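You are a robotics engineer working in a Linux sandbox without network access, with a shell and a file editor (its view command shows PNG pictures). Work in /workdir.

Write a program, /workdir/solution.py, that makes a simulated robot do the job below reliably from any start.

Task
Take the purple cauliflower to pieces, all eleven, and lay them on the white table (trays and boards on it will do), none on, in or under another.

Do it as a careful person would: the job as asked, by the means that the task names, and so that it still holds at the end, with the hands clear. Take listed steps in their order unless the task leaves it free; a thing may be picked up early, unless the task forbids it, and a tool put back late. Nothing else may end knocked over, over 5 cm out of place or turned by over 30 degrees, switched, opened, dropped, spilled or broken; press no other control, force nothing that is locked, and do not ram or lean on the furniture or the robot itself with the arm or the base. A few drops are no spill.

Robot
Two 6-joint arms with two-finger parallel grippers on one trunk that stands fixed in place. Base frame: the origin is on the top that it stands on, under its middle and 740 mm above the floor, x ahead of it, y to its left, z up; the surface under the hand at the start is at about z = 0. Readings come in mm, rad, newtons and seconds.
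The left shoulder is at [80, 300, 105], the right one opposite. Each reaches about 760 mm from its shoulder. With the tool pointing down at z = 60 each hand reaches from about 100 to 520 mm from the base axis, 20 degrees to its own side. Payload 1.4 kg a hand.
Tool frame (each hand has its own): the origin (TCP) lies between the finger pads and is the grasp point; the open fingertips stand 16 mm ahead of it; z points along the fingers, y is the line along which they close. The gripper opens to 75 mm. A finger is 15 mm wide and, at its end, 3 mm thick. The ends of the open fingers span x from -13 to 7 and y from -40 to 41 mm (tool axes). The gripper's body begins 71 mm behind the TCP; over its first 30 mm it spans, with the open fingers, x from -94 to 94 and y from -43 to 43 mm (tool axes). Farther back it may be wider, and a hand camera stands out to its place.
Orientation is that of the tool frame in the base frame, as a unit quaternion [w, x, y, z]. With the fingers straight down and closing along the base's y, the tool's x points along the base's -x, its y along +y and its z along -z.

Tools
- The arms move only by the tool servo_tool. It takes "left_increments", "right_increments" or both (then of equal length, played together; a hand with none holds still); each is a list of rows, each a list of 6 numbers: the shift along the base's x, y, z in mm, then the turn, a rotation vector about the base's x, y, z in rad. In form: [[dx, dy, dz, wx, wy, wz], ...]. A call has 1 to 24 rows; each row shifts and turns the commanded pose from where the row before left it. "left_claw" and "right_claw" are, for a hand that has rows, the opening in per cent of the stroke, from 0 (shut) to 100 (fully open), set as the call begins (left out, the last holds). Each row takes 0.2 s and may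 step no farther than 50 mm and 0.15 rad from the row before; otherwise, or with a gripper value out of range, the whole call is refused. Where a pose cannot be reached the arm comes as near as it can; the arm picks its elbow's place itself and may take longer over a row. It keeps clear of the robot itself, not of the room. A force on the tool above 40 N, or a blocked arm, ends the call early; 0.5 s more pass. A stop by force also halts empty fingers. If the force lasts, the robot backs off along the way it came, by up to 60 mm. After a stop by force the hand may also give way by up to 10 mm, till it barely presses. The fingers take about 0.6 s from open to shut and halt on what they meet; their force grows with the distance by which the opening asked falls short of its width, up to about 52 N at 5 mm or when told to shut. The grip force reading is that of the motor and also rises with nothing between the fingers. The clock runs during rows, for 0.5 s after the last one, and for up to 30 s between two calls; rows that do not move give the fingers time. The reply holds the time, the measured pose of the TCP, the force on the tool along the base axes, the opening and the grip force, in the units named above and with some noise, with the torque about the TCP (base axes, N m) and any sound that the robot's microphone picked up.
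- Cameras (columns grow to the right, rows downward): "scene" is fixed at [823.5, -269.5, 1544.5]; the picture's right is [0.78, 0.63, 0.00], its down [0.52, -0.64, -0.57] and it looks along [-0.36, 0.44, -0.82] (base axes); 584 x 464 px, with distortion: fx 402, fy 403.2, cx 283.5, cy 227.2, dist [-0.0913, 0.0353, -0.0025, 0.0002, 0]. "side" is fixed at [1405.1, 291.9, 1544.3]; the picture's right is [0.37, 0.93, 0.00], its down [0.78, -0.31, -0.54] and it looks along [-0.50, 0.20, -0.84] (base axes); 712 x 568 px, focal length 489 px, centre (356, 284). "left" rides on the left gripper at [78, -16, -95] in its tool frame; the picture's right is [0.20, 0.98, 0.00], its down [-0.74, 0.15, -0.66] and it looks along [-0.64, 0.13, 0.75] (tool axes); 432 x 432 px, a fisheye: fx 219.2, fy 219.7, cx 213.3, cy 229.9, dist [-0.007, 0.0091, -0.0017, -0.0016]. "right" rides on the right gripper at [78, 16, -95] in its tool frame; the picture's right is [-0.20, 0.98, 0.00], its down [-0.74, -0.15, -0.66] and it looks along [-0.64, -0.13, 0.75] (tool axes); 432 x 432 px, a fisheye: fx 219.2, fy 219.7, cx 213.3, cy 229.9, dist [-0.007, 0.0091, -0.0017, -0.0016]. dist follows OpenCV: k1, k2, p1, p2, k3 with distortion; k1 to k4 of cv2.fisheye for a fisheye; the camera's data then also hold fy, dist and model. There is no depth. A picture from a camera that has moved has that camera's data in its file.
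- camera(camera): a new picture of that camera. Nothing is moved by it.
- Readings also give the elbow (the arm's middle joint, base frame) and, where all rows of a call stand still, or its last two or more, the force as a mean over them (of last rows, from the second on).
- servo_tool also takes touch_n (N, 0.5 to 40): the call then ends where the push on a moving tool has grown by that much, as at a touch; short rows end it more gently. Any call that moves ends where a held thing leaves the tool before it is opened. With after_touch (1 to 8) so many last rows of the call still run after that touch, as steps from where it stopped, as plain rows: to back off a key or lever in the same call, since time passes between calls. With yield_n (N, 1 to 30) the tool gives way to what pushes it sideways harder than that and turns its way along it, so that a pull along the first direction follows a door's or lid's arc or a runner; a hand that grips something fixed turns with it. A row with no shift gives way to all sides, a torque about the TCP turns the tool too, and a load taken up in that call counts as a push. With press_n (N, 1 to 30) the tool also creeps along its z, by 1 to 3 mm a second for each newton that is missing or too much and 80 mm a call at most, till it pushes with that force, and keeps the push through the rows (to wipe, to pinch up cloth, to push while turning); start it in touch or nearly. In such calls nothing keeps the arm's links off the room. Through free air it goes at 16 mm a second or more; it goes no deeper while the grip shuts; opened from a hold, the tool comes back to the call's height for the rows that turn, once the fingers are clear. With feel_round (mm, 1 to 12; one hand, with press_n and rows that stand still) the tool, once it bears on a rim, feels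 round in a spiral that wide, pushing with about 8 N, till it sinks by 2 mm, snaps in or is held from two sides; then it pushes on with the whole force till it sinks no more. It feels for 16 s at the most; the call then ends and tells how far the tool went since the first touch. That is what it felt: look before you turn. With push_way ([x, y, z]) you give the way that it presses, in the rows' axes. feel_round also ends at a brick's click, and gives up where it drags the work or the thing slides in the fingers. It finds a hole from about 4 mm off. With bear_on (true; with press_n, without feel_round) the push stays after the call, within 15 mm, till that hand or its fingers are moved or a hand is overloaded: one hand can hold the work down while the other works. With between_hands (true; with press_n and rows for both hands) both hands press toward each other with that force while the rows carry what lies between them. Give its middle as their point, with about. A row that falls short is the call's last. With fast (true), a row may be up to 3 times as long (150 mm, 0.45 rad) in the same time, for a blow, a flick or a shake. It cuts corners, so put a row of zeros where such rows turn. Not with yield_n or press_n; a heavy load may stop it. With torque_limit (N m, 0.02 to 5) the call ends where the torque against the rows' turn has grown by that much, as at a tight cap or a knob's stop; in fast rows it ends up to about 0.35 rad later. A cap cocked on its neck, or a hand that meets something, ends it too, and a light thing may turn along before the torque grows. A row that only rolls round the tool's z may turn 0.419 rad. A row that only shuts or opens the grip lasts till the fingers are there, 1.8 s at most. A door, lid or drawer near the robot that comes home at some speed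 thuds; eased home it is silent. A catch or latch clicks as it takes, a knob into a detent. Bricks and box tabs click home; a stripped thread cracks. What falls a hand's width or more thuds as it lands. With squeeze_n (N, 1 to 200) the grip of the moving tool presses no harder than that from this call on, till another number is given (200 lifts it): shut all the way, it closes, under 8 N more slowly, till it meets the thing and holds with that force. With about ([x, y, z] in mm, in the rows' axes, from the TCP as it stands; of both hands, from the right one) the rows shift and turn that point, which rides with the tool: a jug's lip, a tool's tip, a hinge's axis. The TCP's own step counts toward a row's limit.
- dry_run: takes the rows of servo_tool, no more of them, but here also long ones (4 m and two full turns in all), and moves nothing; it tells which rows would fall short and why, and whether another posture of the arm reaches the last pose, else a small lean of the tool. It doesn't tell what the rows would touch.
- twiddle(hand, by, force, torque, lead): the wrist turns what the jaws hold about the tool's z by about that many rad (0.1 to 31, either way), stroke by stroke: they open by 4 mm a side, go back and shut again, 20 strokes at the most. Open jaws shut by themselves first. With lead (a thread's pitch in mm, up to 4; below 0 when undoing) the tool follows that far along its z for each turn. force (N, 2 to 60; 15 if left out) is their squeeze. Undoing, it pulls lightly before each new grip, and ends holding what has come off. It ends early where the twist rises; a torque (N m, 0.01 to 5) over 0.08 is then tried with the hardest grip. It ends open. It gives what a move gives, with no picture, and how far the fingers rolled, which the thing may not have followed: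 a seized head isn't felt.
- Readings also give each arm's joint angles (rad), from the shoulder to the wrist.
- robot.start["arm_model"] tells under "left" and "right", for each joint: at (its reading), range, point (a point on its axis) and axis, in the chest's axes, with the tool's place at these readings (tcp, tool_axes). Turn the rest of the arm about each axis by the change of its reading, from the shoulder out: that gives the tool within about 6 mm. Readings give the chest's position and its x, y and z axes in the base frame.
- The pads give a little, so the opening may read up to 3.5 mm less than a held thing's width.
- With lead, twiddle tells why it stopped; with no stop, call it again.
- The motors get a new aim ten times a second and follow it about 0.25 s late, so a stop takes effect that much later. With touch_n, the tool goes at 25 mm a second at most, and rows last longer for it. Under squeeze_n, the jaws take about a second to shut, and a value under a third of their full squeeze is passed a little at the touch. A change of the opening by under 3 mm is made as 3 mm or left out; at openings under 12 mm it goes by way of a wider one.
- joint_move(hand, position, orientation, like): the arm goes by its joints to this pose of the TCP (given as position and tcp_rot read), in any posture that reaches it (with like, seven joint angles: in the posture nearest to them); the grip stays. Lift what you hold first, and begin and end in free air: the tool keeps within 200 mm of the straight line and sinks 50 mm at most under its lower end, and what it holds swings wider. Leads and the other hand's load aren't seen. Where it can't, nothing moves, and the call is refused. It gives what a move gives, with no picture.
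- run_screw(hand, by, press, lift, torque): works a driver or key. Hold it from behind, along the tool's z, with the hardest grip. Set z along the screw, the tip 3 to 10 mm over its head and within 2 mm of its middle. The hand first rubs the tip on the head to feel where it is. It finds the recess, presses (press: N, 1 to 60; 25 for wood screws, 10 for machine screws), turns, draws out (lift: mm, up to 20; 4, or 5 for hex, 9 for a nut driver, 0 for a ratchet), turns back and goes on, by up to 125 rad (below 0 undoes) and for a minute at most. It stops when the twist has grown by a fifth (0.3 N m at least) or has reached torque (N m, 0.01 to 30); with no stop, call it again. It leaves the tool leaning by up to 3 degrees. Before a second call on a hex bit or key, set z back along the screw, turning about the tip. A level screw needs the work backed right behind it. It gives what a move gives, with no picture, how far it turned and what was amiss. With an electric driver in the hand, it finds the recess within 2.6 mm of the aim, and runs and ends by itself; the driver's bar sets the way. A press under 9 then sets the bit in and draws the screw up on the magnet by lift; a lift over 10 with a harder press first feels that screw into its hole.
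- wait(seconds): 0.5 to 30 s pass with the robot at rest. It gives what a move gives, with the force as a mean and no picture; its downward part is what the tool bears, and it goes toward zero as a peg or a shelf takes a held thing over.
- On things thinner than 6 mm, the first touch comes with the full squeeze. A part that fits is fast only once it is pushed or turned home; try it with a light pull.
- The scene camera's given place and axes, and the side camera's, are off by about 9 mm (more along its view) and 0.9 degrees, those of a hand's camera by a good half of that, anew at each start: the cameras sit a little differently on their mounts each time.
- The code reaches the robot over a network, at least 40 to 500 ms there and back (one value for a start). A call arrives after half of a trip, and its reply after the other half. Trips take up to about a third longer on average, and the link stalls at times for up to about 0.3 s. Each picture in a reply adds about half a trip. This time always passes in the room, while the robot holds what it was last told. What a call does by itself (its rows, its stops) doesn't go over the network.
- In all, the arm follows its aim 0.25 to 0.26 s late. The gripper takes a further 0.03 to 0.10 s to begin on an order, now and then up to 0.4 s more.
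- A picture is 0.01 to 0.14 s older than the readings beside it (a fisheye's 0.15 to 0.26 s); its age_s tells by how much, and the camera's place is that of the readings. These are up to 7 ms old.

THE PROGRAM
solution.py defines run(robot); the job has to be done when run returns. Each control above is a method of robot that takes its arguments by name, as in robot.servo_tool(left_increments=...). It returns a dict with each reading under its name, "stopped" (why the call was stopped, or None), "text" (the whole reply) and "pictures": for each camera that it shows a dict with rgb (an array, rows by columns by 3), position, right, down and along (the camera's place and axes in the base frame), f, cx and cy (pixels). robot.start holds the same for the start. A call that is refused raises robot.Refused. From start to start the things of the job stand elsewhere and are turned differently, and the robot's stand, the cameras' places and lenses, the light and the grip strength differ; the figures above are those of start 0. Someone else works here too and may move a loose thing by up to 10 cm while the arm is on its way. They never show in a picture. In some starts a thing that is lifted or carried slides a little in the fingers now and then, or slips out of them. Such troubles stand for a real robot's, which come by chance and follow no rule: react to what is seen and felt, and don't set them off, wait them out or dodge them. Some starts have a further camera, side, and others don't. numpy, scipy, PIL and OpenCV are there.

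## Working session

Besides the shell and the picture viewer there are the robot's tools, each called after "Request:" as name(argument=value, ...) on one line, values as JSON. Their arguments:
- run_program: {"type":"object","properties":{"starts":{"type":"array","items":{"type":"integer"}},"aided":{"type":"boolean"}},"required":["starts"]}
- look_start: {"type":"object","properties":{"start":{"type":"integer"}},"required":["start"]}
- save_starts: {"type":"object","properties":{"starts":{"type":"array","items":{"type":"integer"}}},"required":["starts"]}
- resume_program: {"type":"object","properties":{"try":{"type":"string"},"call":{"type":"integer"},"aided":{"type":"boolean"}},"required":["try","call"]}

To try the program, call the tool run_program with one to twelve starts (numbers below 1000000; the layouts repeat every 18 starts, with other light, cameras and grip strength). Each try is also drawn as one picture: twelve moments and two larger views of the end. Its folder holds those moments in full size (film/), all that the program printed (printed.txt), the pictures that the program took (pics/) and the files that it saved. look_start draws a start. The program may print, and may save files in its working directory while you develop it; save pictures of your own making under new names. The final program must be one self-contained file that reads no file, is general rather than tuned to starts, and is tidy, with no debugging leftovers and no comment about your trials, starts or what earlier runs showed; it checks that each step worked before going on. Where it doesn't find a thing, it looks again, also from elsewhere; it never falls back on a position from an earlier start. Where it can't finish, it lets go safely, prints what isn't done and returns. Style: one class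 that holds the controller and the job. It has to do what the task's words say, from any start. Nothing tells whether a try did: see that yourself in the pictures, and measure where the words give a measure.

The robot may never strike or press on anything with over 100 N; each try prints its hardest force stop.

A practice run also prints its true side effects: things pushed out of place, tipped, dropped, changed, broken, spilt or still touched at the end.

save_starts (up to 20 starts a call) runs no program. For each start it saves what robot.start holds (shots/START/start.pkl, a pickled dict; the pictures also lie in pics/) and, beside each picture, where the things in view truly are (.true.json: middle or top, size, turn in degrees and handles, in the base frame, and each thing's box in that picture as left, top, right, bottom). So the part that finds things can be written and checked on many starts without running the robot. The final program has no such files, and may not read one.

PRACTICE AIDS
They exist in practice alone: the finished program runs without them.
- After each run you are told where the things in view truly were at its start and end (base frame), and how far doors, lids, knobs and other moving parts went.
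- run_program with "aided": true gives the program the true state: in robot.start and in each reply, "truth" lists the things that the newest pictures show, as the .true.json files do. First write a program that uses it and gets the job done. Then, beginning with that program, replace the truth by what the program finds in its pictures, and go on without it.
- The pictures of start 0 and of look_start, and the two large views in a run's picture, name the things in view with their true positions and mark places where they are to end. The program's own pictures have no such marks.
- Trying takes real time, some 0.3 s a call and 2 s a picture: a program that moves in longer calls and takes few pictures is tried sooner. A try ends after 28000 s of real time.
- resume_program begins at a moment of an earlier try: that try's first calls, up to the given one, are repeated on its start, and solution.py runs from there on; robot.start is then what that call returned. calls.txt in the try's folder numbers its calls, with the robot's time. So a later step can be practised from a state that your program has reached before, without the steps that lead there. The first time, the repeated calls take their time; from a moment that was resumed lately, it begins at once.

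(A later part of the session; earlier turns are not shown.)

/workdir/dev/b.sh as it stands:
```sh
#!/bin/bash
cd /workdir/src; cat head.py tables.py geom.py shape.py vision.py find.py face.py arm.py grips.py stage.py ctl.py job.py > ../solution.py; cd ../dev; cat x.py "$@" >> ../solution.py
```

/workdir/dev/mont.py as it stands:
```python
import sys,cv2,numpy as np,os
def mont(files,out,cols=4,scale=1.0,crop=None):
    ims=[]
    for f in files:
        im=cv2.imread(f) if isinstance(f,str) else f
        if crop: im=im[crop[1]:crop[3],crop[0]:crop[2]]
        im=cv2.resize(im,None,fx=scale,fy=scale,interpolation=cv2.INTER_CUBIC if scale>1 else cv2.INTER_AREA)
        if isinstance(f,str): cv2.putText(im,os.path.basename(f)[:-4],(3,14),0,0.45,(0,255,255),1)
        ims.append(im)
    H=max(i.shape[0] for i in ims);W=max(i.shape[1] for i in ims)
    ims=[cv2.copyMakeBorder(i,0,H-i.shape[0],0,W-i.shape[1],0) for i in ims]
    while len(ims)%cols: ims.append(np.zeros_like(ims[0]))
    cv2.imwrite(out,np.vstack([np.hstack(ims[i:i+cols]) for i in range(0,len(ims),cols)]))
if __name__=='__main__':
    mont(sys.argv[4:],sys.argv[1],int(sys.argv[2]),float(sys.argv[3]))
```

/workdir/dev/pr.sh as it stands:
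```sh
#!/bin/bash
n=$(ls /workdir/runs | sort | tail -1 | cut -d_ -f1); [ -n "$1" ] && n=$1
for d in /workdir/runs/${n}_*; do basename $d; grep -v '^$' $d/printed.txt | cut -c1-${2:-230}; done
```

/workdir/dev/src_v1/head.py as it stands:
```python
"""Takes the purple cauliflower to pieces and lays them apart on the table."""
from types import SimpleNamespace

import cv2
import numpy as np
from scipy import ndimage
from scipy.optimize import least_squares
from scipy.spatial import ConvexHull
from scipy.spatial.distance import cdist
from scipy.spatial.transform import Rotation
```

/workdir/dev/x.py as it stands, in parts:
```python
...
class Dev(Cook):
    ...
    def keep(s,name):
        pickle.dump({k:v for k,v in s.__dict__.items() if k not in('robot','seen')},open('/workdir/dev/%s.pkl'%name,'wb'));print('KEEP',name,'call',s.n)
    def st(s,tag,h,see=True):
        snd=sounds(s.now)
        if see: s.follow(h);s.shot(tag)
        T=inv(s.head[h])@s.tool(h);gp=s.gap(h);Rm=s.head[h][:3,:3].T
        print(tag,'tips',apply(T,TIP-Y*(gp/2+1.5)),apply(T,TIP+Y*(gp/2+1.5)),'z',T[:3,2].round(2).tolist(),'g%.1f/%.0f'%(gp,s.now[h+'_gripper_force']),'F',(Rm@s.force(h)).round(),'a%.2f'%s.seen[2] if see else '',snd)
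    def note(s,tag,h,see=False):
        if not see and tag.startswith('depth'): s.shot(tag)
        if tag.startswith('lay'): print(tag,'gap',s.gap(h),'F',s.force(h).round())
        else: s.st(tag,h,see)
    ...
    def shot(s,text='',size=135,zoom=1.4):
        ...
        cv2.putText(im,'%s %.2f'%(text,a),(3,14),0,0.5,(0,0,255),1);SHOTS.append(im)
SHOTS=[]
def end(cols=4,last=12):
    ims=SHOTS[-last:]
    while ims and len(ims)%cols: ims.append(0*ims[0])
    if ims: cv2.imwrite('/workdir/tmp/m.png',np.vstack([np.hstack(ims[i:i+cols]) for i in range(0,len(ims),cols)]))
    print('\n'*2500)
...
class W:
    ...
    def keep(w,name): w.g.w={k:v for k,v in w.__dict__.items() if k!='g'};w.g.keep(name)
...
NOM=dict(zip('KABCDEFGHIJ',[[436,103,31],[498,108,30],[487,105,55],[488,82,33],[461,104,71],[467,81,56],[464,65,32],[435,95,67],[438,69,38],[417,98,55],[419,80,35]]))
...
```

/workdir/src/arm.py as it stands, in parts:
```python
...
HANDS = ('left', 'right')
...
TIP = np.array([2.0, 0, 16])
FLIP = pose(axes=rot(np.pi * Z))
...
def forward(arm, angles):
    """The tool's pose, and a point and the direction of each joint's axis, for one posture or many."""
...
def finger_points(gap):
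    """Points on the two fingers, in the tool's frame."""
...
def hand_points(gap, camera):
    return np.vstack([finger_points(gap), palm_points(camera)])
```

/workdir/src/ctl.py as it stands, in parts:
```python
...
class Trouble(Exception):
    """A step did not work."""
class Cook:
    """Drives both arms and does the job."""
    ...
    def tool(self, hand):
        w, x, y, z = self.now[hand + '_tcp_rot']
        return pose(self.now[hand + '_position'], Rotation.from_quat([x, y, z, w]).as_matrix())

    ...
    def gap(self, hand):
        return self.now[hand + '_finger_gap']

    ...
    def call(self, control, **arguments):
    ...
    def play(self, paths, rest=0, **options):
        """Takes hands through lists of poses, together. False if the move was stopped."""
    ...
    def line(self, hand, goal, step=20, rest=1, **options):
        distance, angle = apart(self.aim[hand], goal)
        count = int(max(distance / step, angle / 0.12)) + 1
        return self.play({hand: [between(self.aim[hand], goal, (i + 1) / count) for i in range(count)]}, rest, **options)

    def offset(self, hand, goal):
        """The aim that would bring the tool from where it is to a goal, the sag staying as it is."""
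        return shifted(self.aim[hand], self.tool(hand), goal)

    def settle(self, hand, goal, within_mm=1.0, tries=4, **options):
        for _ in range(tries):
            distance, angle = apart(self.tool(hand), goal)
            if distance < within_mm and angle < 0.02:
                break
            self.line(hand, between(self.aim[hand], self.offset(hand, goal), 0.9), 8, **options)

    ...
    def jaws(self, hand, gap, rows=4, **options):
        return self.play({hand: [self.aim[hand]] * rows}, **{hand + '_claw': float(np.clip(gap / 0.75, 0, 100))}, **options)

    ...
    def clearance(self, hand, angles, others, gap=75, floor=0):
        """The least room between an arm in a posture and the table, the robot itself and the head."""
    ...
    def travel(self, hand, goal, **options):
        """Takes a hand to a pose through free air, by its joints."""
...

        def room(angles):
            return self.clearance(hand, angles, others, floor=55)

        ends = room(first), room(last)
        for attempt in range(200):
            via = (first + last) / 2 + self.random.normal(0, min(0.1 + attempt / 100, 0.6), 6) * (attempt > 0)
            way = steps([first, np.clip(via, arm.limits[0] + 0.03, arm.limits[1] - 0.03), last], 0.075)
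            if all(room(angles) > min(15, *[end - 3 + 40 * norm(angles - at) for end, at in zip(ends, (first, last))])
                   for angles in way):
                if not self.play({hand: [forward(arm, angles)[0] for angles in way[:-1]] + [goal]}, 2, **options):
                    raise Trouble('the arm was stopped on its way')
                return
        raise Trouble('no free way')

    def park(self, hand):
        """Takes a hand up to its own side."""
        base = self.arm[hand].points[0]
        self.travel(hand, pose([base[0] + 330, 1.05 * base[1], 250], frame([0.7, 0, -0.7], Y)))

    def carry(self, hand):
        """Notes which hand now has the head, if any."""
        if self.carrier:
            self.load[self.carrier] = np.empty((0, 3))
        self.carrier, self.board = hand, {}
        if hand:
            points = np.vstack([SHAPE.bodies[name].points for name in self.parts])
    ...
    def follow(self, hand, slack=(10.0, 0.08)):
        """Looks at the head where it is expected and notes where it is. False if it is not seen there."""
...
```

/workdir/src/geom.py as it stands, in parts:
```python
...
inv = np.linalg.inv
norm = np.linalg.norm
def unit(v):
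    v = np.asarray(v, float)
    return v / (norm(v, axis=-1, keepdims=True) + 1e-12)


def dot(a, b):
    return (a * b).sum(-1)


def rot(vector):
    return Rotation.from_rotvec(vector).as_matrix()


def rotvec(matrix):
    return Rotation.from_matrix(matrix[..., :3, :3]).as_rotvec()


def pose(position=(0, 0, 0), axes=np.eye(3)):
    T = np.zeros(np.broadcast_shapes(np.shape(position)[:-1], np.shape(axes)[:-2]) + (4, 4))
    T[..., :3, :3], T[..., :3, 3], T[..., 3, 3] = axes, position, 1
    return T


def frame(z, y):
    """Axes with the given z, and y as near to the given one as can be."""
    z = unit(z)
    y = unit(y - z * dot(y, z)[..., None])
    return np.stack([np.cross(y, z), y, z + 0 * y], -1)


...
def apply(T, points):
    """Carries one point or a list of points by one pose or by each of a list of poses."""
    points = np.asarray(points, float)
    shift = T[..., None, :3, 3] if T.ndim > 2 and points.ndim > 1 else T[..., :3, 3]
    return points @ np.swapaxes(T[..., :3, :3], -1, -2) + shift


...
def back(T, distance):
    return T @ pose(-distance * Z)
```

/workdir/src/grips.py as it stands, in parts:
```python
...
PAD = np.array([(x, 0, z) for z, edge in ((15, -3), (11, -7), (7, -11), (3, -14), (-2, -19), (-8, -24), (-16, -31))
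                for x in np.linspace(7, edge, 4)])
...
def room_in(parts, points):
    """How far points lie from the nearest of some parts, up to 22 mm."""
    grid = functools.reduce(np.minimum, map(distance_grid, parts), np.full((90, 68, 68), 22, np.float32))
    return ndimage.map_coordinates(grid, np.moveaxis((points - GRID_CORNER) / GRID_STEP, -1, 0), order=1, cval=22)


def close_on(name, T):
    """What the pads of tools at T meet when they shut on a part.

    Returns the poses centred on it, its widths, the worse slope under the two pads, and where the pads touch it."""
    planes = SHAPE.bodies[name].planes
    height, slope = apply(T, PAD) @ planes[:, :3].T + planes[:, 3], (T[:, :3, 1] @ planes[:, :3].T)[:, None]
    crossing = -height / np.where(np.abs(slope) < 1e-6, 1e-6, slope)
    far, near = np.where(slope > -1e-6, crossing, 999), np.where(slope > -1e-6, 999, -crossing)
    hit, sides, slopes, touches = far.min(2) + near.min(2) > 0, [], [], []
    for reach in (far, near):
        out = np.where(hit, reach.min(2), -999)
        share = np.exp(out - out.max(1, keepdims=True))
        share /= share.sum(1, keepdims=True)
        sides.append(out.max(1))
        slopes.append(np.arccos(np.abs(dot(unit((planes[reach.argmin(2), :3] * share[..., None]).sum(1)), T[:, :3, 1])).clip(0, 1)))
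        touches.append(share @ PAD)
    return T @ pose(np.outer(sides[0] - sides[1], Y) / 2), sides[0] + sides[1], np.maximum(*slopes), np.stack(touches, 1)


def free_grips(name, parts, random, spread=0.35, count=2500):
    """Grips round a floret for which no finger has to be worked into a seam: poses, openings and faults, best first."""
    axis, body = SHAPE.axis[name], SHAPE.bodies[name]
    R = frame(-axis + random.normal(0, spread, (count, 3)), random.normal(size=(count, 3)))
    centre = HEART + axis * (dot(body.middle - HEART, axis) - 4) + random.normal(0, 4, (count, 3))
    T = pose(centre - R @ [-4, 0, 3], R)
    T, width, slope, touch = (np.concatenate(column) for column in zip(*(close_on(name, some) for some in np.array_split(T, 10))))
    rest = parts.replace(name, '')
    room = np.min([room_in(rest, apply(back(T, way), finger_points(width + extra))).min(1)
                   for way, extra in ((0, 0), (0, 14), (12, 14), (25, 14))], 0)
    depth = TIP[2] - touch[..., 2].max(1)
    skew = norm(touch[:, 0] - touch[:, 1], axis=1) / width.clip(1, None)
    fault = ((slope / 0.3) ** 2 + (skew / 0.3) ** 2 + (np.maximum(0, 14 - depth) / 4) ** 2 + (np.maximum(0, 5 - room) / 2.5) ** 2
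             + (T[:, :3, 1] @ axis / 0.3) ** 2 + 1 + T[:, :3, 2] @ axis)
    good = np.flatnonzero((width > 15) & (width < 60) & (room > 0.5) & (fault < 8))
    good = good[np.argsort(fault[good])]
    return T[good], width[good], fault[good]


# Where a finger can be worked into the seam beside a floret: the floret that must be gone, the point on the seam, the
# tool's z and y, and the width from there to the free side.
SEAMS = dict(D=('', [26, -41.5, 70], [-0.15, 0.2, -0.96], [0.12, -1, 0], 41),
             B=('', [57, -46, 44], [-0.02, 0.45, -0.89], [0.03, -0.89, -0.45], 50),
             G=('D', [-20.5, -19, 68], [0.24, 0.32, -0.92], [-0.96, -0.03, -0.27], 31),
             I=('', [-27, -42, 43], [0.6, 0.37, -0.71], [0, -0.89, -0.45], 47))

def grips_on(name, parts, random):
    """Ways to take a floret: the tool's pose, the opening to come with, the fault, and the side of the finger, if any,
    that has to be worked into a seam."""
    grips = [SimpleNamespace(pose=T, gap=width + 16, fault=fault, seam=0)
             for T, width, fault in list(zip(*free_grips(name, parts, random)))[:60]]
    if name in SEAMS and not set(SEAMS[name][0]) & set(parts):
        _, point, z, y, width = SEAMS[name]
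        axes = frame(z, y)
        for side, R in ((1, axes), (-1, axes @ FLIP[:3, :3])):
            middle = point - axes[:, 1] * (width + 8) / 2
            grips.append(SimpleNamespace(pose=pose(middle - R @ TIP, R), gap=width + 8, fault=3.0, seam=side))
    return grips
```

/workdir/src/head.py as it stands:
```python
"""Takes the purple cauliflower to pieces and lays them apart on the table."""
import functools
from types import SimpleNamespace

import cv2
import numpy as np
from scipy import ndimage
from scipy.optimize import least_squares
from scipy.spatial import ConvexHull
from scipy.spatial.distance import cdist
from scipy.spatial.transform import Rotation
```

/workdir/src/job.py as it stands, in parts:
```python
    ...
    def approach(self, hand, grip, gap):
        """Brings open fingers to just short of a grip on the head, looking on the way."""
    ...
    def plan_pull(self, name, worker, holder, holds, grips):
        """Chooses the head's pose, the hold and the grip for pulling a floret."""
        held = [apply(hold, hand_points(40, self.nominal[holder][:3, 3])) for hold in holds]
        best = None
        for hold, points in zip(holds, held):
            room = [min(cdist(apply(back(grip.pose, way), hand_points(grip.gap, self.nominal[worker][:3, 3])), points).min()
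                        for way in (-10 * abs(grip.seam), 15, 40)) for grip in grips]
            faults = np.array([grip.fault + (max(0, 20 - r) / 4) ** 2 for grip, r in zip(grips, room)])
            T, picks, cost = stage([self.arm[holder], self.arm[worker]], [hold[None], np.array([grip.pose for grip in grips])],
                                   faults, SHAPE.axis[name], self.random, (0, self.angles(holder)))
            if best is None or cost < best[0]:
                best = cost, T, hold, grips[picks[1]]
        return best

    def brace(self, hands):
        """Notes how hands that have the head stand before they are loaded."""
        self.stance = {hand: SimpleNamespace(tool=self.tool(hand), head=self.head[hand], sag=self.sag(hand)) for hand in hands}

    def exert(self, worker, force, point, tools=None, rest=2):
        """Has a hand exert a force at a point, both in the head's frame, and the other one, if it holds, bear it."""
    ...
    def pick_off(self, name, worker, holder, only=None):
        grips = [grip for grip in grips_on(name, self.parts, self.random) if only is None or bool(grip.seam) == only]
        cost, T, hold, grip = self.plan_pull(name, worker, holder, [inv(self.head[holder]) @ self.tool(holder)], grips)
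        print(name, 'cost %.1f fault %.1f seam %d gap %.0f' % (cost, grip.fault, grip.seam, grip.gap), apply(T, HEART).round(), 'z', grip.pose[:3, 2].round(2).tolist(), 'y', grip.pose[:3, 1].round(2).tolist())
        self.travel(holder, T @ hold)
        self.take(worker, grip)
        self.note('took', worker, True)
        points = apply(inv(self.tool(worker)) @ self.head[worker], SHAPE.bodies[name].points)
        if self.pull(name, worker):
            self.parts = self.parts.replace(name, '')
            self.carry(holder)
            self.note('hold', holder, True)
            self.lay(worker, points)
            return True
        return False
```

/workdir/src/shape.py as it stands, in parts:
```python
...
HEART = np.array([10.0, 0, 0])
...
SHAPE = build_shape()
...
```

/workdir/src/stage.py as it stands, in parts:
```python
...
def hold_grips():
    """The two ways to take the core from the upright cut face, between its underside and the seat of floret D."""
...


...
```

```bash
cd /workdir; python3 - <<'E'
import re
s=open('src/grips.py').read()
a=s.index('def free_grips'); b=s.index('# Where a finger can be worked')
new='''def judge_grips(name, parts, T, obstacles):
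    """Centres tools on a floret. Returns their poses, the widths between the pads, and how faulty each grip is."""
    axis, rest = SHAPE.axis[name], parts.replace(name, '')
    T, width, slope, touch = (np.concatenate(column) for column in zip(*(close_on(name, some) for some in np.array_split(T, 8))))
    width = width.clip(1, 75)
    room = np.min([room_in(rest, apply(back(T, way), finger_points(width + extra))).min(1)
                   for way, extra in ((0, 0), (0, 14), (12, 14), (25, 14))], 0)
    apart = np.min([obstacles.query(apply(back(T, way), finger_points(width + 14)), distance_upper_bound=30)[0].min(1)
                    for way in (0, 25)], 0)
    depth = TIP[2] - touch[..., 2].max(1)
    skew = norm(touch[:, 0] - touch[:, 1], axis=1) / width
    fault = ((slope / 0.3) ** 2 + (skew / 0.3) ** 2 + (np.maximum(0, 14 - depth) / 4) ** 2 + (np.maximum(0, 5 - room) / 2.5) ** 2
             + (T[:, :3, 1] @ axis / 0.3) ** 2 + 1 + T[:, :3, 2] @ axis + (np.maximum(0, 20 - apart) / 4) ** 2
             + (np.maximum(0, width - 56) / 3) ** 2 + 99 * (width < 15))
    return T, width, fault


def free_grips(name, parts, obstacles, random):
    """Grips round a floret for which no finger has to be worked into a seam: poses, widths and faults, best first."""
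    axis, body, count = SHAPE.axis[name], SHAPE.bodies[name], 1600
    R = frame(-axis + random.normal(0, 0.4, (count, 3)), random.normal(size=(count, 3)))
    centre = HEART + axis * (dot(body.middle - HEART, axis) - 4) + random.normal(0, 4, (count, 3))
    T, width, fault = judge_grips(name, parts, pose(centre - R @ [-4, 0, 3], R), obstacles)
    best = np.argsort(fault)[:60]
    T, width, fault = T[best], width[best], fault[best]
    for size in (1.0, 0.7, 0.5, 0.3):
        steps = pose(random.normal(0, 4 * size, (6, 60, 3)), rot(random.normal(0, 0.12 * size, (360, 3))).reshape(6, 60, 3, 3))
        tried = [np.concatenate([old, new]) for old, new in zip((T, width, fault), judge_grips(name, parts, (T @ steps).reshape(-1, 4, 4), obstacles))]
        best = tried[2].reshape(7, 60).argmin(0) * 60 + np.arange(60)
        T, width, fault = (column[best] for column in tried)
    best = np.argsort(fault)
    return T[best], width[best], fault[best]


'''
open('src/grips.py','w').write(s[:a]+new+s[b:])
h=open('src/head.py').read().replace('import ConvexHull','import ConvexHull, cKDTree');open('src/head.py','w').write(h)
E
cat > dev/t11.py <<'E'
exec(open('/workdir/dev/load.py').read())
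rnd=np.random.default_rng(0)
ob=cKDTree(apply(hold_grips()[0],hand_points(37,np.array([78,16,-95.]))))
t=time.time()
for parts in ['ABCEFHIJK','ACEFHIJK','ABCEFIJK','ABCEFIK','ABCEFK','ABCEFHJK','BCEFHJK','CEFHJK','CEFHIJK','EFHIJK','FHIJK','HIJK','IJK','IK','EFHJK','CEFHK','EFHK','CEFK','CFHK']:
    o=[]
    for n in parts[:-1]:
        T,w,f=free_grips(n,parts,ob,rnd)
        o.append('%s:%s'%(n,'%.1f(%d,w%.0f)'%(f[0],(f<f[0]+1).sum(),w[0]) if len(f) else '-'))
    print(parts,' '.join(o))
print(time.time()-t)
E
python3 dev/t11.py
```

```text
ABCEFHIJK A:3.0(11,w44) B:2.1(2,w43) C:7.5(4,w44) E:5.0(1,w42) F:7.2(2,w44) H:1.4(6,w58) I:5.0(8,w39) J:5.5(1,w44)
ACEFHIJK A:0.2(49,w37) C:0.6(18,w44) E:2.2(3,w46) F:6.8(3,w40) H:1.7(9,w57) I:5.0(7,w40) J:5.8(3,w46)
ABCEFIJK A:2.7(2,w44) B:3.4(4,w45) C:7.3(4,w43) E:2.7(2,w39) F:2.1(10,w39) I:3.2(1,w23) J:3.7(3,w24)
ABCEFIK A:2.9(5,w38) B:3.1(4,w43) C:5.8(1,w42) E:2.2(5,w38) F:2.0(9,w46) I:0.8(24,w45)
ABCEFK A:2.8(5,w44) B:2.8(3,w43) C:6.0(2,w41) E:2.5(3,w37) F:1.4(3,w45)
ABCEFHJK A:2.9(6,w37) B:2.4(3,w44) C:6.5(2,w43) E:4.7(4,w42) F:8.4(2,w41) H:0.8(16,w58) J:0.7(19,w45)
BCEFHJK B:0.2(40,w40) C:4.1(1,w45) E:5.5(1,w43) F:8.9(4,w43) H:0.3(7,w56) J:0.8(17,w46)
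CEFHJK C:0.4(19,w43) E:2.4(4,w46) F:7.0(3,w41) H:1.1(21,w57) J:1.1(29,w45)
CEFHIJK C:0.4(26,w44) E:1.6(3,w45) F:9.0(3,w42) H:1.3(2,w58) I:4.6(7,w40) J:6.8(1,w45)
EFHIJK E:0.4(40,w45) F:2.6(2,w44) H:1.8(8,w57) I:2.9(2,w23) J:7.9(3,w44)
FHIJK F:0.4(45,w42) H:0.5(13,w57) I:5.3(5,w23) J:7.4(4,w43)
HIJK H:0.5(34,w57) I:3.3(1,w23) J:8.4(4,w40)
IJK I:3.5(3,w23) J:2.4(2,w24)
IK I:1.0(33,w45)
EFHJK E:0.3(36,w46) F:2.8(2,w41) H:0.8(17,w57) J:1.1(33,w46)
CEFHK C:0.4(20,w43) E:2.1(4,w45) F:10.1(2,w47) H:1.1(19,w57)
EFHK E:0.3(41,w46) F:3.1(8,w44) H:0.6(16,w57)
CEFK C:0.3(16,w43) E:0.3(43,w43) F:1.6(2,w40)
CFHK C:0.1(59,w43) F:0.7(26,w42) H:0.3(33,w56)
26.563020944595337
```

```bash
cd /workdir; python3 - <<'E'
s=open('src/grips.py').read()
s=s.replace("+ 99 * (width < 15))\n","+ 3 * np.maximum(0, 2 - room) + 99 * (width < 15))\n    global DBG; DBG=room,depth,slope,skew,apart,T[:, :3, 1] @ axis,touch\n")
open('src/grips.py','w').write(s)
E
cat > dev/t11.py <<'E'
exec(open('/workdir/dev/load.py').read())
rnd=np.random.default_rng(0)
ob=cKDTree(apply(hold_grips()[0],hand_points(37,np.array([78,16,-95.]))))
t=time.time()
for parts,ns in [('ABCEFHIJK','ABHI'),('ACEFHIJK','AC'),('ABCEFIJK','EFIJ'),('ABCEIJK','BCE'),('ABCIJK','ABC'),('IJK','IJ'),('EFHIJK','EFHI')]:
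    print(parts)
    for n in ns:
        T,w,f=free_grips(n,parts,ob,rnd);judge_grips(n,parts,T,ob)
        for i in (0,2):
            tips=apply(T[i],[TIP+Y*w[i]/2,TIP-Y*w[i]/2])
            print('  ',n,'f%.1f w%.0f'%(f[i],w[i]),'room %.1f depth %.0f slope %.2f skew %.2f apart %.0f y.a %.2f'%tuple(d[i] for d in DBG[:6]),'z',T[i][:3,2].round(2).tolist(),'y',T[i][:3,1].round(2).tolist(),tips.round().tolist())
print(time.time()-t)
E
python3 dev/t11.py
```

```text
ABCEFHIJK
   A f3.1 w38 room 3.5 depth 13 slope 0.48 skew 0.06 apart 25 y.a -0.06 z [-0.98, 0.13, -0.12] y [0.04, -0.49, -0.87] [[66.0, -5.0, -9.0], [64.0, 14.0, 25.0]]
   A f3.8 w42 room 2.7 depth 16 slope 0.51 skew 0.06 apart inf y.a -0.04 z [-0.9, 0.32, -0.29] y [-0.06, -0.75, -0.66] [[68.0, -17.0, -15.0], [70.0, 15.0, 13.0]]
   B f3.1 w45 room 4.9 depth 13 slope 0.51 skew 0.01 apart 20 y.a -0.11 z [-0.72, 0.16, -0.68] y [0.6, 0.64, -0.48] [[56.0, 13.0, 42.0], [30.0, -16.0, 64.0]]
   B f3.8 w44 room 3.6 depth 11 slope 0.48 skew 0.02 apart 18 y.a -0.16 z [-0.63, -0.05, -0.77] y [0.55, 0.67, -0.5] [[55.0, 9.0, 38.0], [31.0, -20.0, 60.0]]
   H f2.0 w56 room 2.0 depth 13 slope 0.22 skew 0.02 apart inf y.a -0.02 z [0.1, 0.93, -0.37] y [-0.14, -0.35, -0.93] [[-15.0, -58.0, -3.0], [-7.0, -38.0, 49.0]]
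   H f2.4 w58 room 3.9 depth 11 slope 0.25 skew 0.08 apart inf y.a -0.08 z [0.18, 0.93, -0.31] y [-0.01, -0.32, -0.95] [[-4.0, -61.0, -5.0], [-3.0, -43.0, 50.0]]
   I f4.9 w39 room 5.8 depth 14 slope 0.62 skew 0.09 apart 20 y.a -0.18 z [0.17, 0.33, -0.93] y [0.33, 0.87, 0.37] [[-31.0, 10.0, 49.0], [-44.0, -25.0, 34.0]]
   I f5.4 w39 room 6.0 depth 15 slope 0.55 skew 0.11 apart 16 y.a -0.25 z [0.21, 0.26, -0.94] y [0.39, 0.86, 0.32] [[-28.0, 10.0, 44.0], [-43.0, -24.0, 31.0]]
ACEFHIJK
   A f0.1 w36 room 8.1 depth 16 slope 0.05 skew 0.06 apart 20 y.a 0.00 z [-0.9, 0.36, -0.24] y [0.24, -0.05, -0.97] [[67.0, 6.0, -4.0], [58.0, 8.0, 31.0]]
   A f0.4 w37 room 6.9 depth 14 slope 0.17 skew 0.00 apart 24 y.a -0.05 z [-0.97, 0.13, -0.2] y [0.21, 0.02, -0.98] [[64.0, -7.0, -4.0], [57.0, -7.0, 33.0]]
   C f0.5 w44 room 5.3 depth 14 slope 0.17 skew 0.07 apart inf y.a 0.05 z [-0.31, 0.92, -0.25] y [-0.04, 0.25, 0.97] [[57.0, -30.0, 38.0], [59.0, -41.0, -4.0]]
   C f0.9 w43 room 4.6 depth 16 slope 0.15 skew 0.09 apart 30 y.a -0.21 z [-0.79, 0.61, -0.03] y [-0.08, -0.15, -0.99] [[53.0, -28.0, -4.0], [56.0, -22.0, 38.0]]
ABCEFIJK
   E f2.8 w39 room 4.5 depth 11 slope 0.45 skew 0.01 apart 29 y.a 0.04 z [-0.32, 0.73, -0.6] y [0.59, 0.65, 0.48] [[23.0, -28.0, 66.0], [0.0, -53.0, 48.0]]
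   E f2.9 w39 room 3.0 depth 14 slope 0.45 skew 0.03 apart 25 y.a -0.02 z [-0.34, 0.69, -0.64] y [0.56, 0.7, 0.45] [[21.0, -25.0, 64.0], [-1.0, -52.0, 46.0]]
   F f2.0 w40 room 5.3 depth 16 slope 0.37 skew 0.16 apart inf y.a -0.11 z [-0.16, 0.93, -0.33] y [-0.76, 0.1, 0.64] [[-2.0, -61.0, 11.0], [28.0, -65.0, -14.0]]
   F f2.1 w40 room 5.6 depth 15 slope 0.43 skew 0.01 apart inf y.a 0.05 z [-0.11, 0.99, -0.08] y [-0.63, -0.01, 0.77] [[0.0, -61.0, 21.0], [25.0, -61.0, -10.0]]
   I f4.5 w25 room 11.7 depth 11 slope 0.49 skew 0.31 apart 22 y.a -0.13 z [0.42, 0.63, -0.65] y [0.86, -0.06, 0.5] [[-13.0, 5.0, 59.0], [-35.0, 6.0, 46.0]]
   I f5.4 w39 room 5.4 depth 14 slope 0.60 skew 0.13 apart 18 y.a -0.28 z [0.33, 0.13, -0.93] y [0.29, 0.93, 0.23] [[-30.0, 9.0, 39.0], [-41.0, -27.0, 30.0]]
   J f2.1 w24 room 4.4 depth 14 slope 0.24 skew 0.08 apart 28 y.a -0.33 z [0.22, 0.63, -0.75] y [0.94, -0.34, -0.01] [[-9.0, -41.0, -8.0], [-32.0, -33.0, -8.0]]
   J f2.6 w46 room 4.4 depth 12 slope 0.36 skew 0.02 apart inf y.a 0.24 z [-0.0, 0.97, -0.22] y [-0.15, 0.22, 0.96] [[-41.0, -38.0, 39.0], [-34.0, -48.0, -5.0]]
ABCEIJK
   B f3.8 w44 room 4.1 depth 10 slope 0.45 skew 0.08 apart inf y.a -0.05 z [-0.75, 0.51, -0.43] y [0.67, 0.55, -0.5] [[66.0, 9.0, 48.0], [37.0, -15.0, 70.0]]
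   B f5.6 w39 room 4.3 depth 8 slope 0.52 skew 0.12 apart 24 y.a 0.05 z [-0.63, 0.28, -0.73] y [0.78, 0.19, -0.6] [[69.0, 8.0, 40.0], [39.0, 1.0, 63.0]]
   C f4.6 w42 room 5.4 depth 12 slope 0.37 skew 0.10 apart inf y.a -0.46 z [0.01, 1.0, 0.03] y [-0.27, 0.04, -0.96] [[65.0, -37.0, -4.0], [77.0, -39.0, 37.0]]
   C f4.8 w47 room 3.4 depth 10 slope 0.44 skew 0.11 apart inf y.a -0.31 z [-0.11, 0.95, -0.29] y [-0.46, -0.31, -0.83] [[54.0, -49.0, -10.0], [76.0, -35.0, 29.0]]
   E f0.1 w38 room 8.3 depth 14 slope 0.08 skew 0.06 apart 21 y.a 0.03 z [-0.03, 0.7, -0.71] y [0.12, 0.71, 0.7] [[21.0, -27.0, 56.0], [17.0, -54.0, 29.0]]
   E f0.2 w38 room 6.6 depth 14 slope 0.12 skew 0.04 apart 22 y.a -0.05 z [-0.25, 0.64, -0.73] y [0.22, 0.77, 0.6] [[18.0, -28.0, 58.0], [10.0, -57.0, 35.0]]
ABCIJK
   A f3.0 w38 room 5.4 depth 14 slope 0.47 skew 0.09 apart inf y.a 0.17 z [-0.66, 0.69, -0.32] y [0.07, 0.48, 0.88] [[71.0, 11.0, 26.0], [68.0, -7.0, -7.0]]
   A f3.9 w42 room 4.4 depth 14 slope 0.53 skew 0.15 apart 29 y.a -0.19 z [-0.96, 0.29, -0.05] y [-0.11, -0.51, -0.85] [[62.0, -7.0, -11.0], [67.0, 15.0, 25.0]]
   B f0.4 w45 room 5.5 depth 16 slope 0.15 skew 0.04 apart 20 y.a -0.07 z [-0.79, 0.45, -0.42] y [-0.52, -0.86, 0.05] [[33.0, -31.0, 44.0], [56.0, 7.0, 42.0]]
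   B f0.5 w45 room 5.4 depth 16 slope 0.17 skew 0.05 apart 21 y.a -0.06 z [-0.83, 0.49, -0.27] y [-0.53, -0.84, 0.09] [[33.0, -31.0, 47.0], [57.0, 7.0, 43.0]]
   C f0.6 w43 room 4.6 depth 15 slope 0.19 skew 0.03 apart 28 y.a -0.10 z [-0.85, 0.49, -0.21] y [0.26, 0.03, -0.96] [[49.0, -45.0, -4.0], [37.0, -46.0, 37.0]]
   C f0.8 w44 room 4.5 depth 14 slope 0.22 skew 0.07 apart inf y.a 0.09 z [-0.8, 0.56, -0.23] y [-0.34, -0.1, 0.94] [[33.0, -55.0, 34.0], [48.0, -51.0, -7.0]]
IJK
   I f3.9 w23 room 3.0 depth 12 slope 0.39 skew 0.23 apart 23 y.a -0.21 z [0.34, 0.82, -0.46] y [0.91, -0.17, 0.38] [[-14.0, 1.0, 61.0], [-35.0, 5.0, 52.0]]
   I f4.2 w23 room 7.7 depth 10 slope 0.37 skew 0.23 apart 19 y.a 0.23 z [0.18, 0.97, -0.13] y [-0.92, 0.12, -0.38] [[-35.0, -0.0, 47.0], [-14.0, -3.0, 56.0]]
   J f2.5 w24 room 3.9 depth 12 slope 0.20 skew 0.11 apart inf y.a 0.34 z [0.28, 0.71, -0.65] y [-0.95, 0.28, -0.11] [[-33.0, -40.0, -8.0], [-10.0, -46.0, -5.0]]
   J f3.8 w39 room 5.2 depth 13 slope 0.40 skew 0.33 apart inf y.a 0.24 z [0.23, 0.9, -0.38] y [-0.52, 0.44, 0.73] [[-44.0, -26.0, 18.0], [-23.0, -43.0, -10.0]]
EFHIJK
   E f0.4 w46 room 6.2 depth 14 slope 0.15 skew 0.11 apart 26 y.a -0.01 z [-0.22, 0.72, -0.66] y [-0.84, 0.2, 0.5] [[7.0, -32.0, 52.0], [45.0, -42.0, 29.0]]
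   E f0.5 w46 room 4.1 depth 13 slope 0.12 skew 0.14 apart 24 y.a 0.03 z [-0.28, 0.59, -0.76] y [0.88, -0.16, -0.45] [[48.0, -37.0, 33.0], [7.0, -29.0, 53.0]]
   F f3.1 w46 room 4.1 depth 11 slope 0.47 skew 0.01 apart inf y.a 0.01 z [-0.5, 0.86, 0.12] y [-0.71, -0.34, -0.61] [[12.0, -65.0, -8.0], [45.0, -50.0, 20.0]]
   F f3.6 w43 room 4.4 depth 14 slope 0.54 skew 0.06 apart inf y.a 0.05 z [-0.6, 0.78, 0.18] y [-0.68, -0.37, -0.63] [[12.0, -60.0, -9.0], [42.0, -44.0, 18.0]]
   H f1.3 w57 room 3.4 depth 14 slope 0.24 skew 0.04 apart inf y.a -0.06 z [0.04, 0.94, -0.34] y [-0.04, -0.34, -0.94] [[-7.0, -58.0, -5.0], [-5.0, -39.0, 49.0]]
   H f1.8 w58 room 3.0 depth 12 slope 0.19 skew 0.06 apart inf y.a -0.14 z [0.28, 0.93, -0.25] y [-0.01, -0.26, -0.97] [[-4.0, -56.0, -4.0], [-4.0, -41.0, 52.0]]
   I f3.1 w22 room 13.0 depth 12 slope 0.44 skew 0.17 apart 19 y.a -0.17 z [0.45, 0.44, -0.78] y [0.89, -0.15, 0.43] [[-11.0, 5.0, 56.0], [-31.0, 9.0, 47.0]]
   I f4.7 w24 room 8.2 depth 12 slope 0.59 skew 0.24 apart 19 y.a -0.05 z [0.55, 0.4, -0.74] y [0.83, -0.1, 0.56] [[-10.0, 7.0, 56.0], [-30.0, 10.0, 43.0]]
7.7048728466033936
```

```bash
cd /workdir; python3 - <<'E'
s=open('src/grips.py').read()
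a=s.index('def close_on'); b=s.index('def free_grips')
new='''def close_on(name, T):
    """What the pads of tools at T meet when they shut on a part.

    Returns the poses centred on it, its widths, its surface's normals under the two pads, and where the pads touch it."""
    planes = SHAPE.bodies[name].planes
    height, slope = apply(T, PAD) @ planes[:, :3].T + planes[:, 3], (T[:, :3, 1] @ planes[:, :3].T)[:, None]
    crossing = -height / np.where(np.abs(slope) < 1e-6, 1e-6, slope)
    far, near = np.where(slope > -1e-6, crossing, 999), np.where(slope > -1e-6, 999, -crossing)
    hit, sides, normals, touches = far.min(2) + near.min(2) > 0, [], [], []
    for reach in (far, near):
        out = np.where(hit, reach.min(2), -999)
        share = np.exp(out - out.max(1, keepdims=True))
        share /= share.sum(1, keepdims=True)
        sides.append(out.max(1))
        normals.append(unit((planes[reach.argmin(2), :3] * share[..., None]).sum(1)))
        touches.append(share @ PAD)
    return T @ pose(np.outer(sides[0] - sides[1], Y) / 2), sides[0] + sides[1], np.stack(normals, 1), np.stack(touches, 1)


def judge_grips(name, parts, T, obstacles):
    """Centres tools on a floret. Returns their poses, the widths between the pads, and how faulty each grip is."""
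    axis, rest = SHAPE.axis[name], parts.replace(name, '')
    T, width, normals, touch = (np.concatenate(column) for column in zip(*(close_on(name, some) for some in np.array_split(T, 8))))
    width = width.clip(1, 75)
    room = np.min([room_in(rest, apply(back(T, way), finger_points(width + extra))).min(1)
                   for way, extra in ((0, 0), (0, 14), (12, 14), (25, 14))], 0)
    apart = np.min([obstacles.query(apply(back(T, way), finger_points(width + 14)), distance_upper_bound=30)[0].min(1)
                    for way in (0, 25)], 0)
    slope = np.arccos(np.abs(dot(normals, T[:, None, :3, 1])).clip(0, 1)).max(1)
    taper = (normals @ axis).mean(1)
    depth = TIP[2] - touch[..., 2].max(1)
    skew = norm(touch[:, 0] - touch[:, 1], axis=1) / width
    fault = ((slope / 0.35) ** 2 + (np.maximum(0, taper + 0.05) / 0.2) ** 2 + (skew / 0.3) ** 2 + (T[:, :3, 1] @ axis / 0.3) ** 2
             + (np.maximum(0, 14 - depth) / 4) ** 2 + (np.maximum(0, 5 - room) / 2.5) ** 2 + 3 * np.maximum(0, 2 - room)
             + (np.maximum(0, 20 - apart) / 4) ** 2 + (np.maximum(0, width - 56) / 3) ** 2 + 99 * (width < 15)
             + 1 + T[:, :3, 2] @ axis)
    global DBG; DBG=room,depth,slope,skew,apart,taper,touch
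    return T, width, fault


'''
s=s[:a]+new+s[b:]
a=s.index('def grips_on')
s=s[:a]+'''def grips_on(name, parts, obstacles, random):
    """Ways to take a floret: the tool's pose, the opening to come with, the fault, and the side of the finger, if any,
    that has to be worked into a seam."""
    grips = [SimpleNamespace(pose=T, gap=min(width + 16, 75), fault=fault, seam=0)
             for T, width, fault in zip(*free_grips(name, parts, obstacles, random))]
    if name in SEAMS and not set(SEAMS[name][0]) & set(parts):
        _, point, z, y, width = SEAMS[name]
        axes = frame(z, y)
        for side, R in ((1, axes), (-1, axes @ FLIP[:3, :3])):
            middle = point - axes[:, 1] * (width + 8) / 2
            grips.append(SimpleNamespace(pose=pose(middle - R @ TIP, R), gap=width + 8, fault=3.0, seam=side))
    return grips
'''
open('src/grips.py','w').write(s)

s=open('src/ctl.py').read()
a=s.index('        def room(angles):'); b=s.index('    def park')
s=s[:a]+'''        def room(angles):
            return self.clearance(hand, angles, others, floor=55)

        def limited(angles):
            return np.clip(angles, arm.limits[0] + 0.03, arm.limits[1] - 0.03)

        def escape(angles):
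            way = [angles]
            while len(way) < 9 and room(way[-1]) < 20:
                way.append(max(limited(way[-1] + 0.06 * unit(self.random.normal(size=(24, 6)))), key=room))
            return way

        leaving, coming = escape(first), escape(last)[::-1]
        least = min(15, room(leaving[-1]) - 2, room(coming[0]) - 2)
        for attempt in range(300):
            via = (leaving[-1] + coming[0]) / 2 + self.random.normal(0, min(0.1 + attempt / 100, 0.7), 6) * (attempt > 0)
            way = steps([leaving[-1], limited(via), coming[0]], 0.075)
            if all(room(angles) > least for angles in self.random.permutation(way)):
                way = [*leaving[1:], *way, *coming[1:]][:-1]
                if not self.play({hand: [forward(arm, angles)[0] for angles in way] + [goal]}, 2, **options):
                    raise Trouble('the arm was stopped on its way')
                return
        raise Trouble('no free way')

'''+s[b:]
open('src/ctl.py','w').write(s)
s=open('src/job.py').read()
s=s.replace('''        grips = [grip for grip in grips_on(name, self.parts, self.random) if only is None or bool(grip.seam) == only]
''','''        obstacles = cKDTree(apply(inv(self.head[holder]) @ self.tool(holder), hand_points(self.gap(holder), self.nominal[holder][:3, 3])))
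        grips = [grip for grip in grips_on(name, self.parts, obstacles, self.random) if only is None or bool(grip.seam) == only]
''').replace("(max(0, 20 - r) / 4) ** 2","(max(0, 16 - r) / 4) ** 2").replace('''        self.travel(holder, T @ hold)
''','''        self.travel(holder, T @ hold)
        self.settle(holder, T @ hold, 3, 2)
''')
open('src/job.py','w').write(s)
E
python3 dev/t11.py | cut -c1-90 | grep -v '^   . f.* room.*XX' | awk 'NR%2==0 || /^[A-Z]/'
cat > dev/f11.py <<'E'
def run(robot):
    g=Dev(robot,'c0_offG');h,k='left','right'
    try:
        for n in 'HF':
            if not g.pick_off(n,h,k,False): break
            g.keep('c0_off'+n)
    except Trouble as t: print('TROUBLE',t)
    end(4,8)
E
python3 - <<'E'
s=open('/workdir/dev/x.py').read()
s=s.replace("    def note(s,tag,h,see=False):","""    def follow(s,h,*a):
        old=s.head[h];r=Cook.follow(s,h,*a);d=inv(old)@s.head[h]
        if VERB[0]: print('    see',h[0],'%.2f'%s.seen[2],(apply(d,[20,-30,30])-[20,-30,30]).round(),np.degrees(rotvec(d)).round());s.shot(h[0])
        return r
    def note(s,tag,h,see=False):""").replace("if see: s.follow(h);s.shot(tag)","if see: Cook.follow(s,h,(5,.05));s.shot(tag)").replace("SHOTS=[]","SHOTS=[];VERB=[1]")
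open('/workdir/dev/x.py','w').write(s)
E
dev/b.sh f11.py
```

```text
ABCEFHIJK
   A f3.5 w41 room 4.8 depth 13 slope 0.50 skew 0.16 apart inf y.a 0.12 z [-0.88, 0.43, -0
   B f3.3 w43 room 4.2 depth 12 slope 0.40 skew 0.09 apart 23 y.a 0.20 z [-0.7, 0.22, -0.6
   H f1.9 w57 room 4.0 depth 11 slope 0.18 skew 0.13 apart inf y.a -0.10 z [0.27, 0.95, -0
   I f6.1 w39 room 5.6 depth 14 slope 0.52 skew 0.07 apart 16 y.a 0.19 z [0.17, 0.19, -0.9
ACEFHIJK
   A f0.3 w37 room 6.6 depth 15 slope 0.13 skew 0.03 apart 23 y.a -0.07 z [-0.85, 0.51, -0
   C f0.8 w45 room 4.2 depth 15 slope 0.13 skew 0.19 apart inf y.a -0.06 z [-0.62, 0.77, -
ABCEFIJK
   E f1.4 w36 room 4.6 depth 13 slope 0.38 skew 0.02 apart 23 y.a -0.07 z [0.1, 0.63, -0.7
   F f2.0 w41 room 4.4 depth 11 slope 0.39 skew 0.05 apart inf y.a 0.03 z [-0.23, 0.93, -0
   I f4.6 w25 room 9.9 depth 13 slope 0.47 skew 0.37 apart 19 y.a 0.14 z [0.51, 0.44, -0.7
   J f2.5 w24 room 4.4 depth 14 slope 0.24 skew 0.08 apart 28 y.a 0.10 z [0.22, 0.63, -0.7
ABCEIJK
   B f5.1 w46 room 4.1 depth 13 slope 0.51 skew 0.15 apart 17 y.a 0.15 z [-0.07, 0.31, -0.
   C f5.1 w41 room 7.0 depth 9 slope 0.55 skew 0.09 apart inf y.a 0.15 z [-0.58, 0.82, -0.
   E f0.2 w37 room 5.6 depth 16 slope 0.12 skew 0.02 apart 21 y.a -0.04 z [-0.15, 0.72, -0
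ABCIJK
   A f3.3 w41 room 4.0 depth 16 slope 0.55 skew 0.06 apart 28 y.a 0.06 z [-0.64, 0.65, -0.
   B f0.6 w46 room 4.8 depth 13 slope 0.09 skew 0.08 apart 19 y.a -0.03 z [-0.79, 0.57, -0
   C f0.3 w45 room 5.1 depth 13 slope 0.16 skew 0.06 apart 28 y.a -0.04 z [-0.83, 0.44, -0
IJK
   I f5.3 w23 room 7.8 depth 9 slope 0.31 skew 0.30 apart 19 y.a 0.16 z [0.36, 0.63, -0.69
   J f3.8 w38 room 4.5 depth 13 slope 0.34 skew 0.37 apart inf y.a 0.09 z [0.22, 0.87, -0.
EFHIJK
   E f0.4 w46 room 6.2 depth 14 slope 0.15 skew 0.11 apart 26 y.a 0.01 z [-0.22, 0.72, -0.
   F f3.6 w43 room 6.2 depth 11 slope 0.55 skew 0.07 apart inf y.a 0.06 z [-0.39, 0.9, -0.
   H f1.1 w57 room 3.0 depth 14 slope 0.13 skew 0.05 apart inf y.a 0.00 z [-0.11, 0.95, -0
   I f3.5 w23 room 9.6 depth 18 slope 0.46 skew 0.20 apart 20 y.a 0.15 z [0.46, 0.66, -0.6
7.712685823440552
```

Request:
resume_program(try="082_start0", call=138)

```text
start 0: the program ran to its end; ended at 255 s after 27 calls; force stops 0; side effects: cf core is still touched; floret p8 is still touched; picture: runs/084_start0/film.png
truly, at the start (base frame, mm): white table top [468.0, -45.0, 0.0], turned 0.0 degrees; purple cauliflower middle [436.0, 103.0, 31.0], turned 4.0 degrees; purple floret middle [498.0, 108.0, 30.0], turned 4.0 degrees; purple floret middle [487.0, 105.0, 55.0], turned 4.0 degrees; purple floret middle [488.0, 82.0, 33.0], turned 4.0 degrees; purple floret middle [461.0, 104.0, 71.0], turned 4.0 degrees; purple floret middle [467.0, 81.0, 56.0], turned 4.0 degrees; purple floret middle [464.0, 65.0, 32.0], turned 4.0 degrees; purple floret middle [435.0, 95.0, 67.0], turned 4.0 degrees; purple floret middle [438.0, 69.0, 38.0], turned 4.0 degrees; purple floret middle [417.0, 98.0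, 55.0], turned 4.0 degrees; purple floret middle [419.0, 80.0, 35.0], turned 4.0 degrees; yellow parts board middle [458.0, 87.0, 6.0], turned -176.0 degrees
truly, at the end (base frame, mm): white table top [468.0, -45.0, 0.0], turned 0.0 degrees; purple cauliflower middle [353.0, -54.0, 214.0], turned -13.0 degrees; purple floret middle [413.0, -67.0, 219.0], turned -13.0 degrees; purple floret middle [404.0, -65.0, 193.0], turned -13.0 degrees; purple floret middle [407.0, -41.0, 212.0], turned -13.0 degrees; purple floret middle [387.0, 297.0, 27.0], turned -97.0 degrees; purple floret middle [387.0, -38.0, 189.0], turned -13.0 degrees; purple floret middle [387.0, -18.0, 207.0], turned -11.0 degrees; purple floret middle [499.0, 282.0, 20.0], turned -88.0 degrees; purple floret middle [359.0, -21.0, 205.0], turned -12.0 degrees; purple floret middle [335.0, -48.0, 189.0], turned -13.0 degrees; purple floret middle [339.0, -28.0, 205.0], turned -12.0 degrees; yellow parts board middle [458.0, 87.0, 6.0], turned -176.0 degrees
```

```bash
cd /workdir; dev/pr.sh
```

```text
084_start0
H cost 7.0 fault 1.3 seam 0 gap 73 [334. -79. 251.] z [0.67, 0.71, -0.21] y [-0.01, 0.29, 0.96]
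    see l 0.63 [24.  7.  9.] [-1. -0.  3.]
    see l 0.57 [ 3.  4. -2.] [-1. -0. -1.]
    see l 0.50 [ 0. -0.  1.] [-0. -1. -0.]
took tips [ -2.  -51.8  -5.9] [ -4.5 -38.   39.2] z [0.68, 0.71, -0.18] g44.2/23 F [-2. -2. -1.] a0.53 heard: pop
   F 14 [-1. -5.  3.] 9 11 44.2 36.6 0
   F 22 [-2. -7.  5.] 15 17 40.9 36.6 1
   F 26 [-2. -8.  7.] 19 20 40.5 36.6 0
   F 29 [-3. -8.  7.] 21 23 40.5 36.6 0
   F 32 [-4. -9. 10.] 24 26 40.5 36.6 0
   F 35 [ -4. -10.  11.] 26 27 40.2 36.6 0
   F 38 [ -5. -10.  13.] 28 29 40.0 36.6 0
   F 41 [ -6. -13.  20.] 29 30 39.1 36.6 0
```

View /workdir/tmp/m.png

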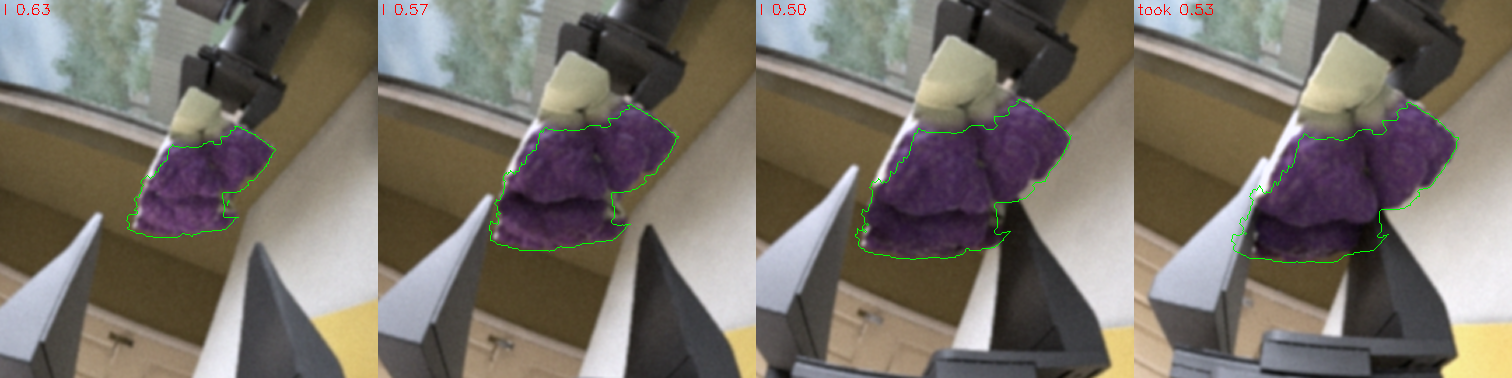

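```bash
cd /workdir; tail -32 runs/084_start0/calls.txt | cut -c1-150; cat > dev/f11.py <<'E'
def see(g,h):
    g.call('camera',camera=h);t=g.now['truth'];g.call('camera',camera='scene');rel2(g)
def rel2(g):
    t=[x for x in g.now.get('truth',[]) if 'purple' in x['name']]
    if len(t)<11: print('    only',len(t));return
    P=np.array([x['centre'] for x in t],float);N=np.array(list(NOM.values()),float);w=np.array([k in g.parts for k in NOM])*1.0;w0=w.copy()
    for _ in range(12):
        a,b=np.average(N,0,w),np.average(P,0,w);R=Rotation.align_vectors(P-b,N-a,w)[0].as_matrix();d=(P-b)@R-(N-a);w=w0/(1+(norm(d,axis=1)/1.0)**2)
    d=d@rot(np.radians(4)*Z)
    print('    ',' '.join('%s%s'%(k,v.round().astype(int).tolist()) for k,v,x in zip(NOM,d,t) if k in g.parts and norm(v)>1.2))
def run(robot):
    g=Dev(robot,'c0_offG');h,k='left','right';name='H';VERB[0]=0
    obstacles = cKDTree(apply(inv(g.head[k]) @ g.tool(k), hand_points(g.gap(k), g.nominal[k][:3, 3])))
    grips=grips_on(name,g.parts,obstacles,g.random)
    cost,T,hold,grip=g.plan_pull(name,h,k,[inv(g.head[k])@g.tool(k)],grips)
    g.travel(k,T@hold);g.settle(k,T@hold,3,2);g.approach(h,grip.pose,grip.gap);g.keep('c0_nearH')
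    g.line(h,g.offset(h,g.head[h]@grip.pose),4);g.settle(h,g.head[h]@grip.pose,1.5,1);g.st('in',h);see(g,h)
    for F in(5,10,15,20,26):
        g.jaws(h,0,7,squeeze_n=F);g.st('sq%d'%F,h);see(g,h)
    g.brace(HANDS)
    for F in(14,22,30,38):
        g.exert(h,F*SHAPE.axis[name],HEART);g.st('F%d'%F,h);see(g,h)
    end(4,12)
E
dev/b.sh f11.py
```

```text
134 201.5 s servo_tool
135 203.3 s servo_tool
136 205.8 s servo_tool
137 207.4 s servo_tool
138 209.1 s servo_tool
139 216.0 s servo_tool
140 217.0 s servo_tool
141 218.1 s servo_tool
142 223.6 s servo_tool
143 226.5 s servo_tool
144 226.6 s camera
145 229.2 s servo_tool
146 230.2 s servo_tool
147 230.2 s camera
148 231.9 s servo_tool
149 232.9 s servo_tool
150 232.9 s camera
151 234.3 s servo_tool
152 235.2 s servo_tool
153 236.2 s servo_tool
154 237.5 s servo_tool
155 238.5 s servo_tool
156 242.1 s servo_tool
157 242.1 s camera
158 243.8 s servo_tool
159 245.7 s servo_tool
160 247.6 s servo_tool
161 248.9 s servo_tool
162 250.3 s servo_tool
163 251.7 s servo_tool
164 253.0 s servo_tool
165 254.9 s servo_tool
```

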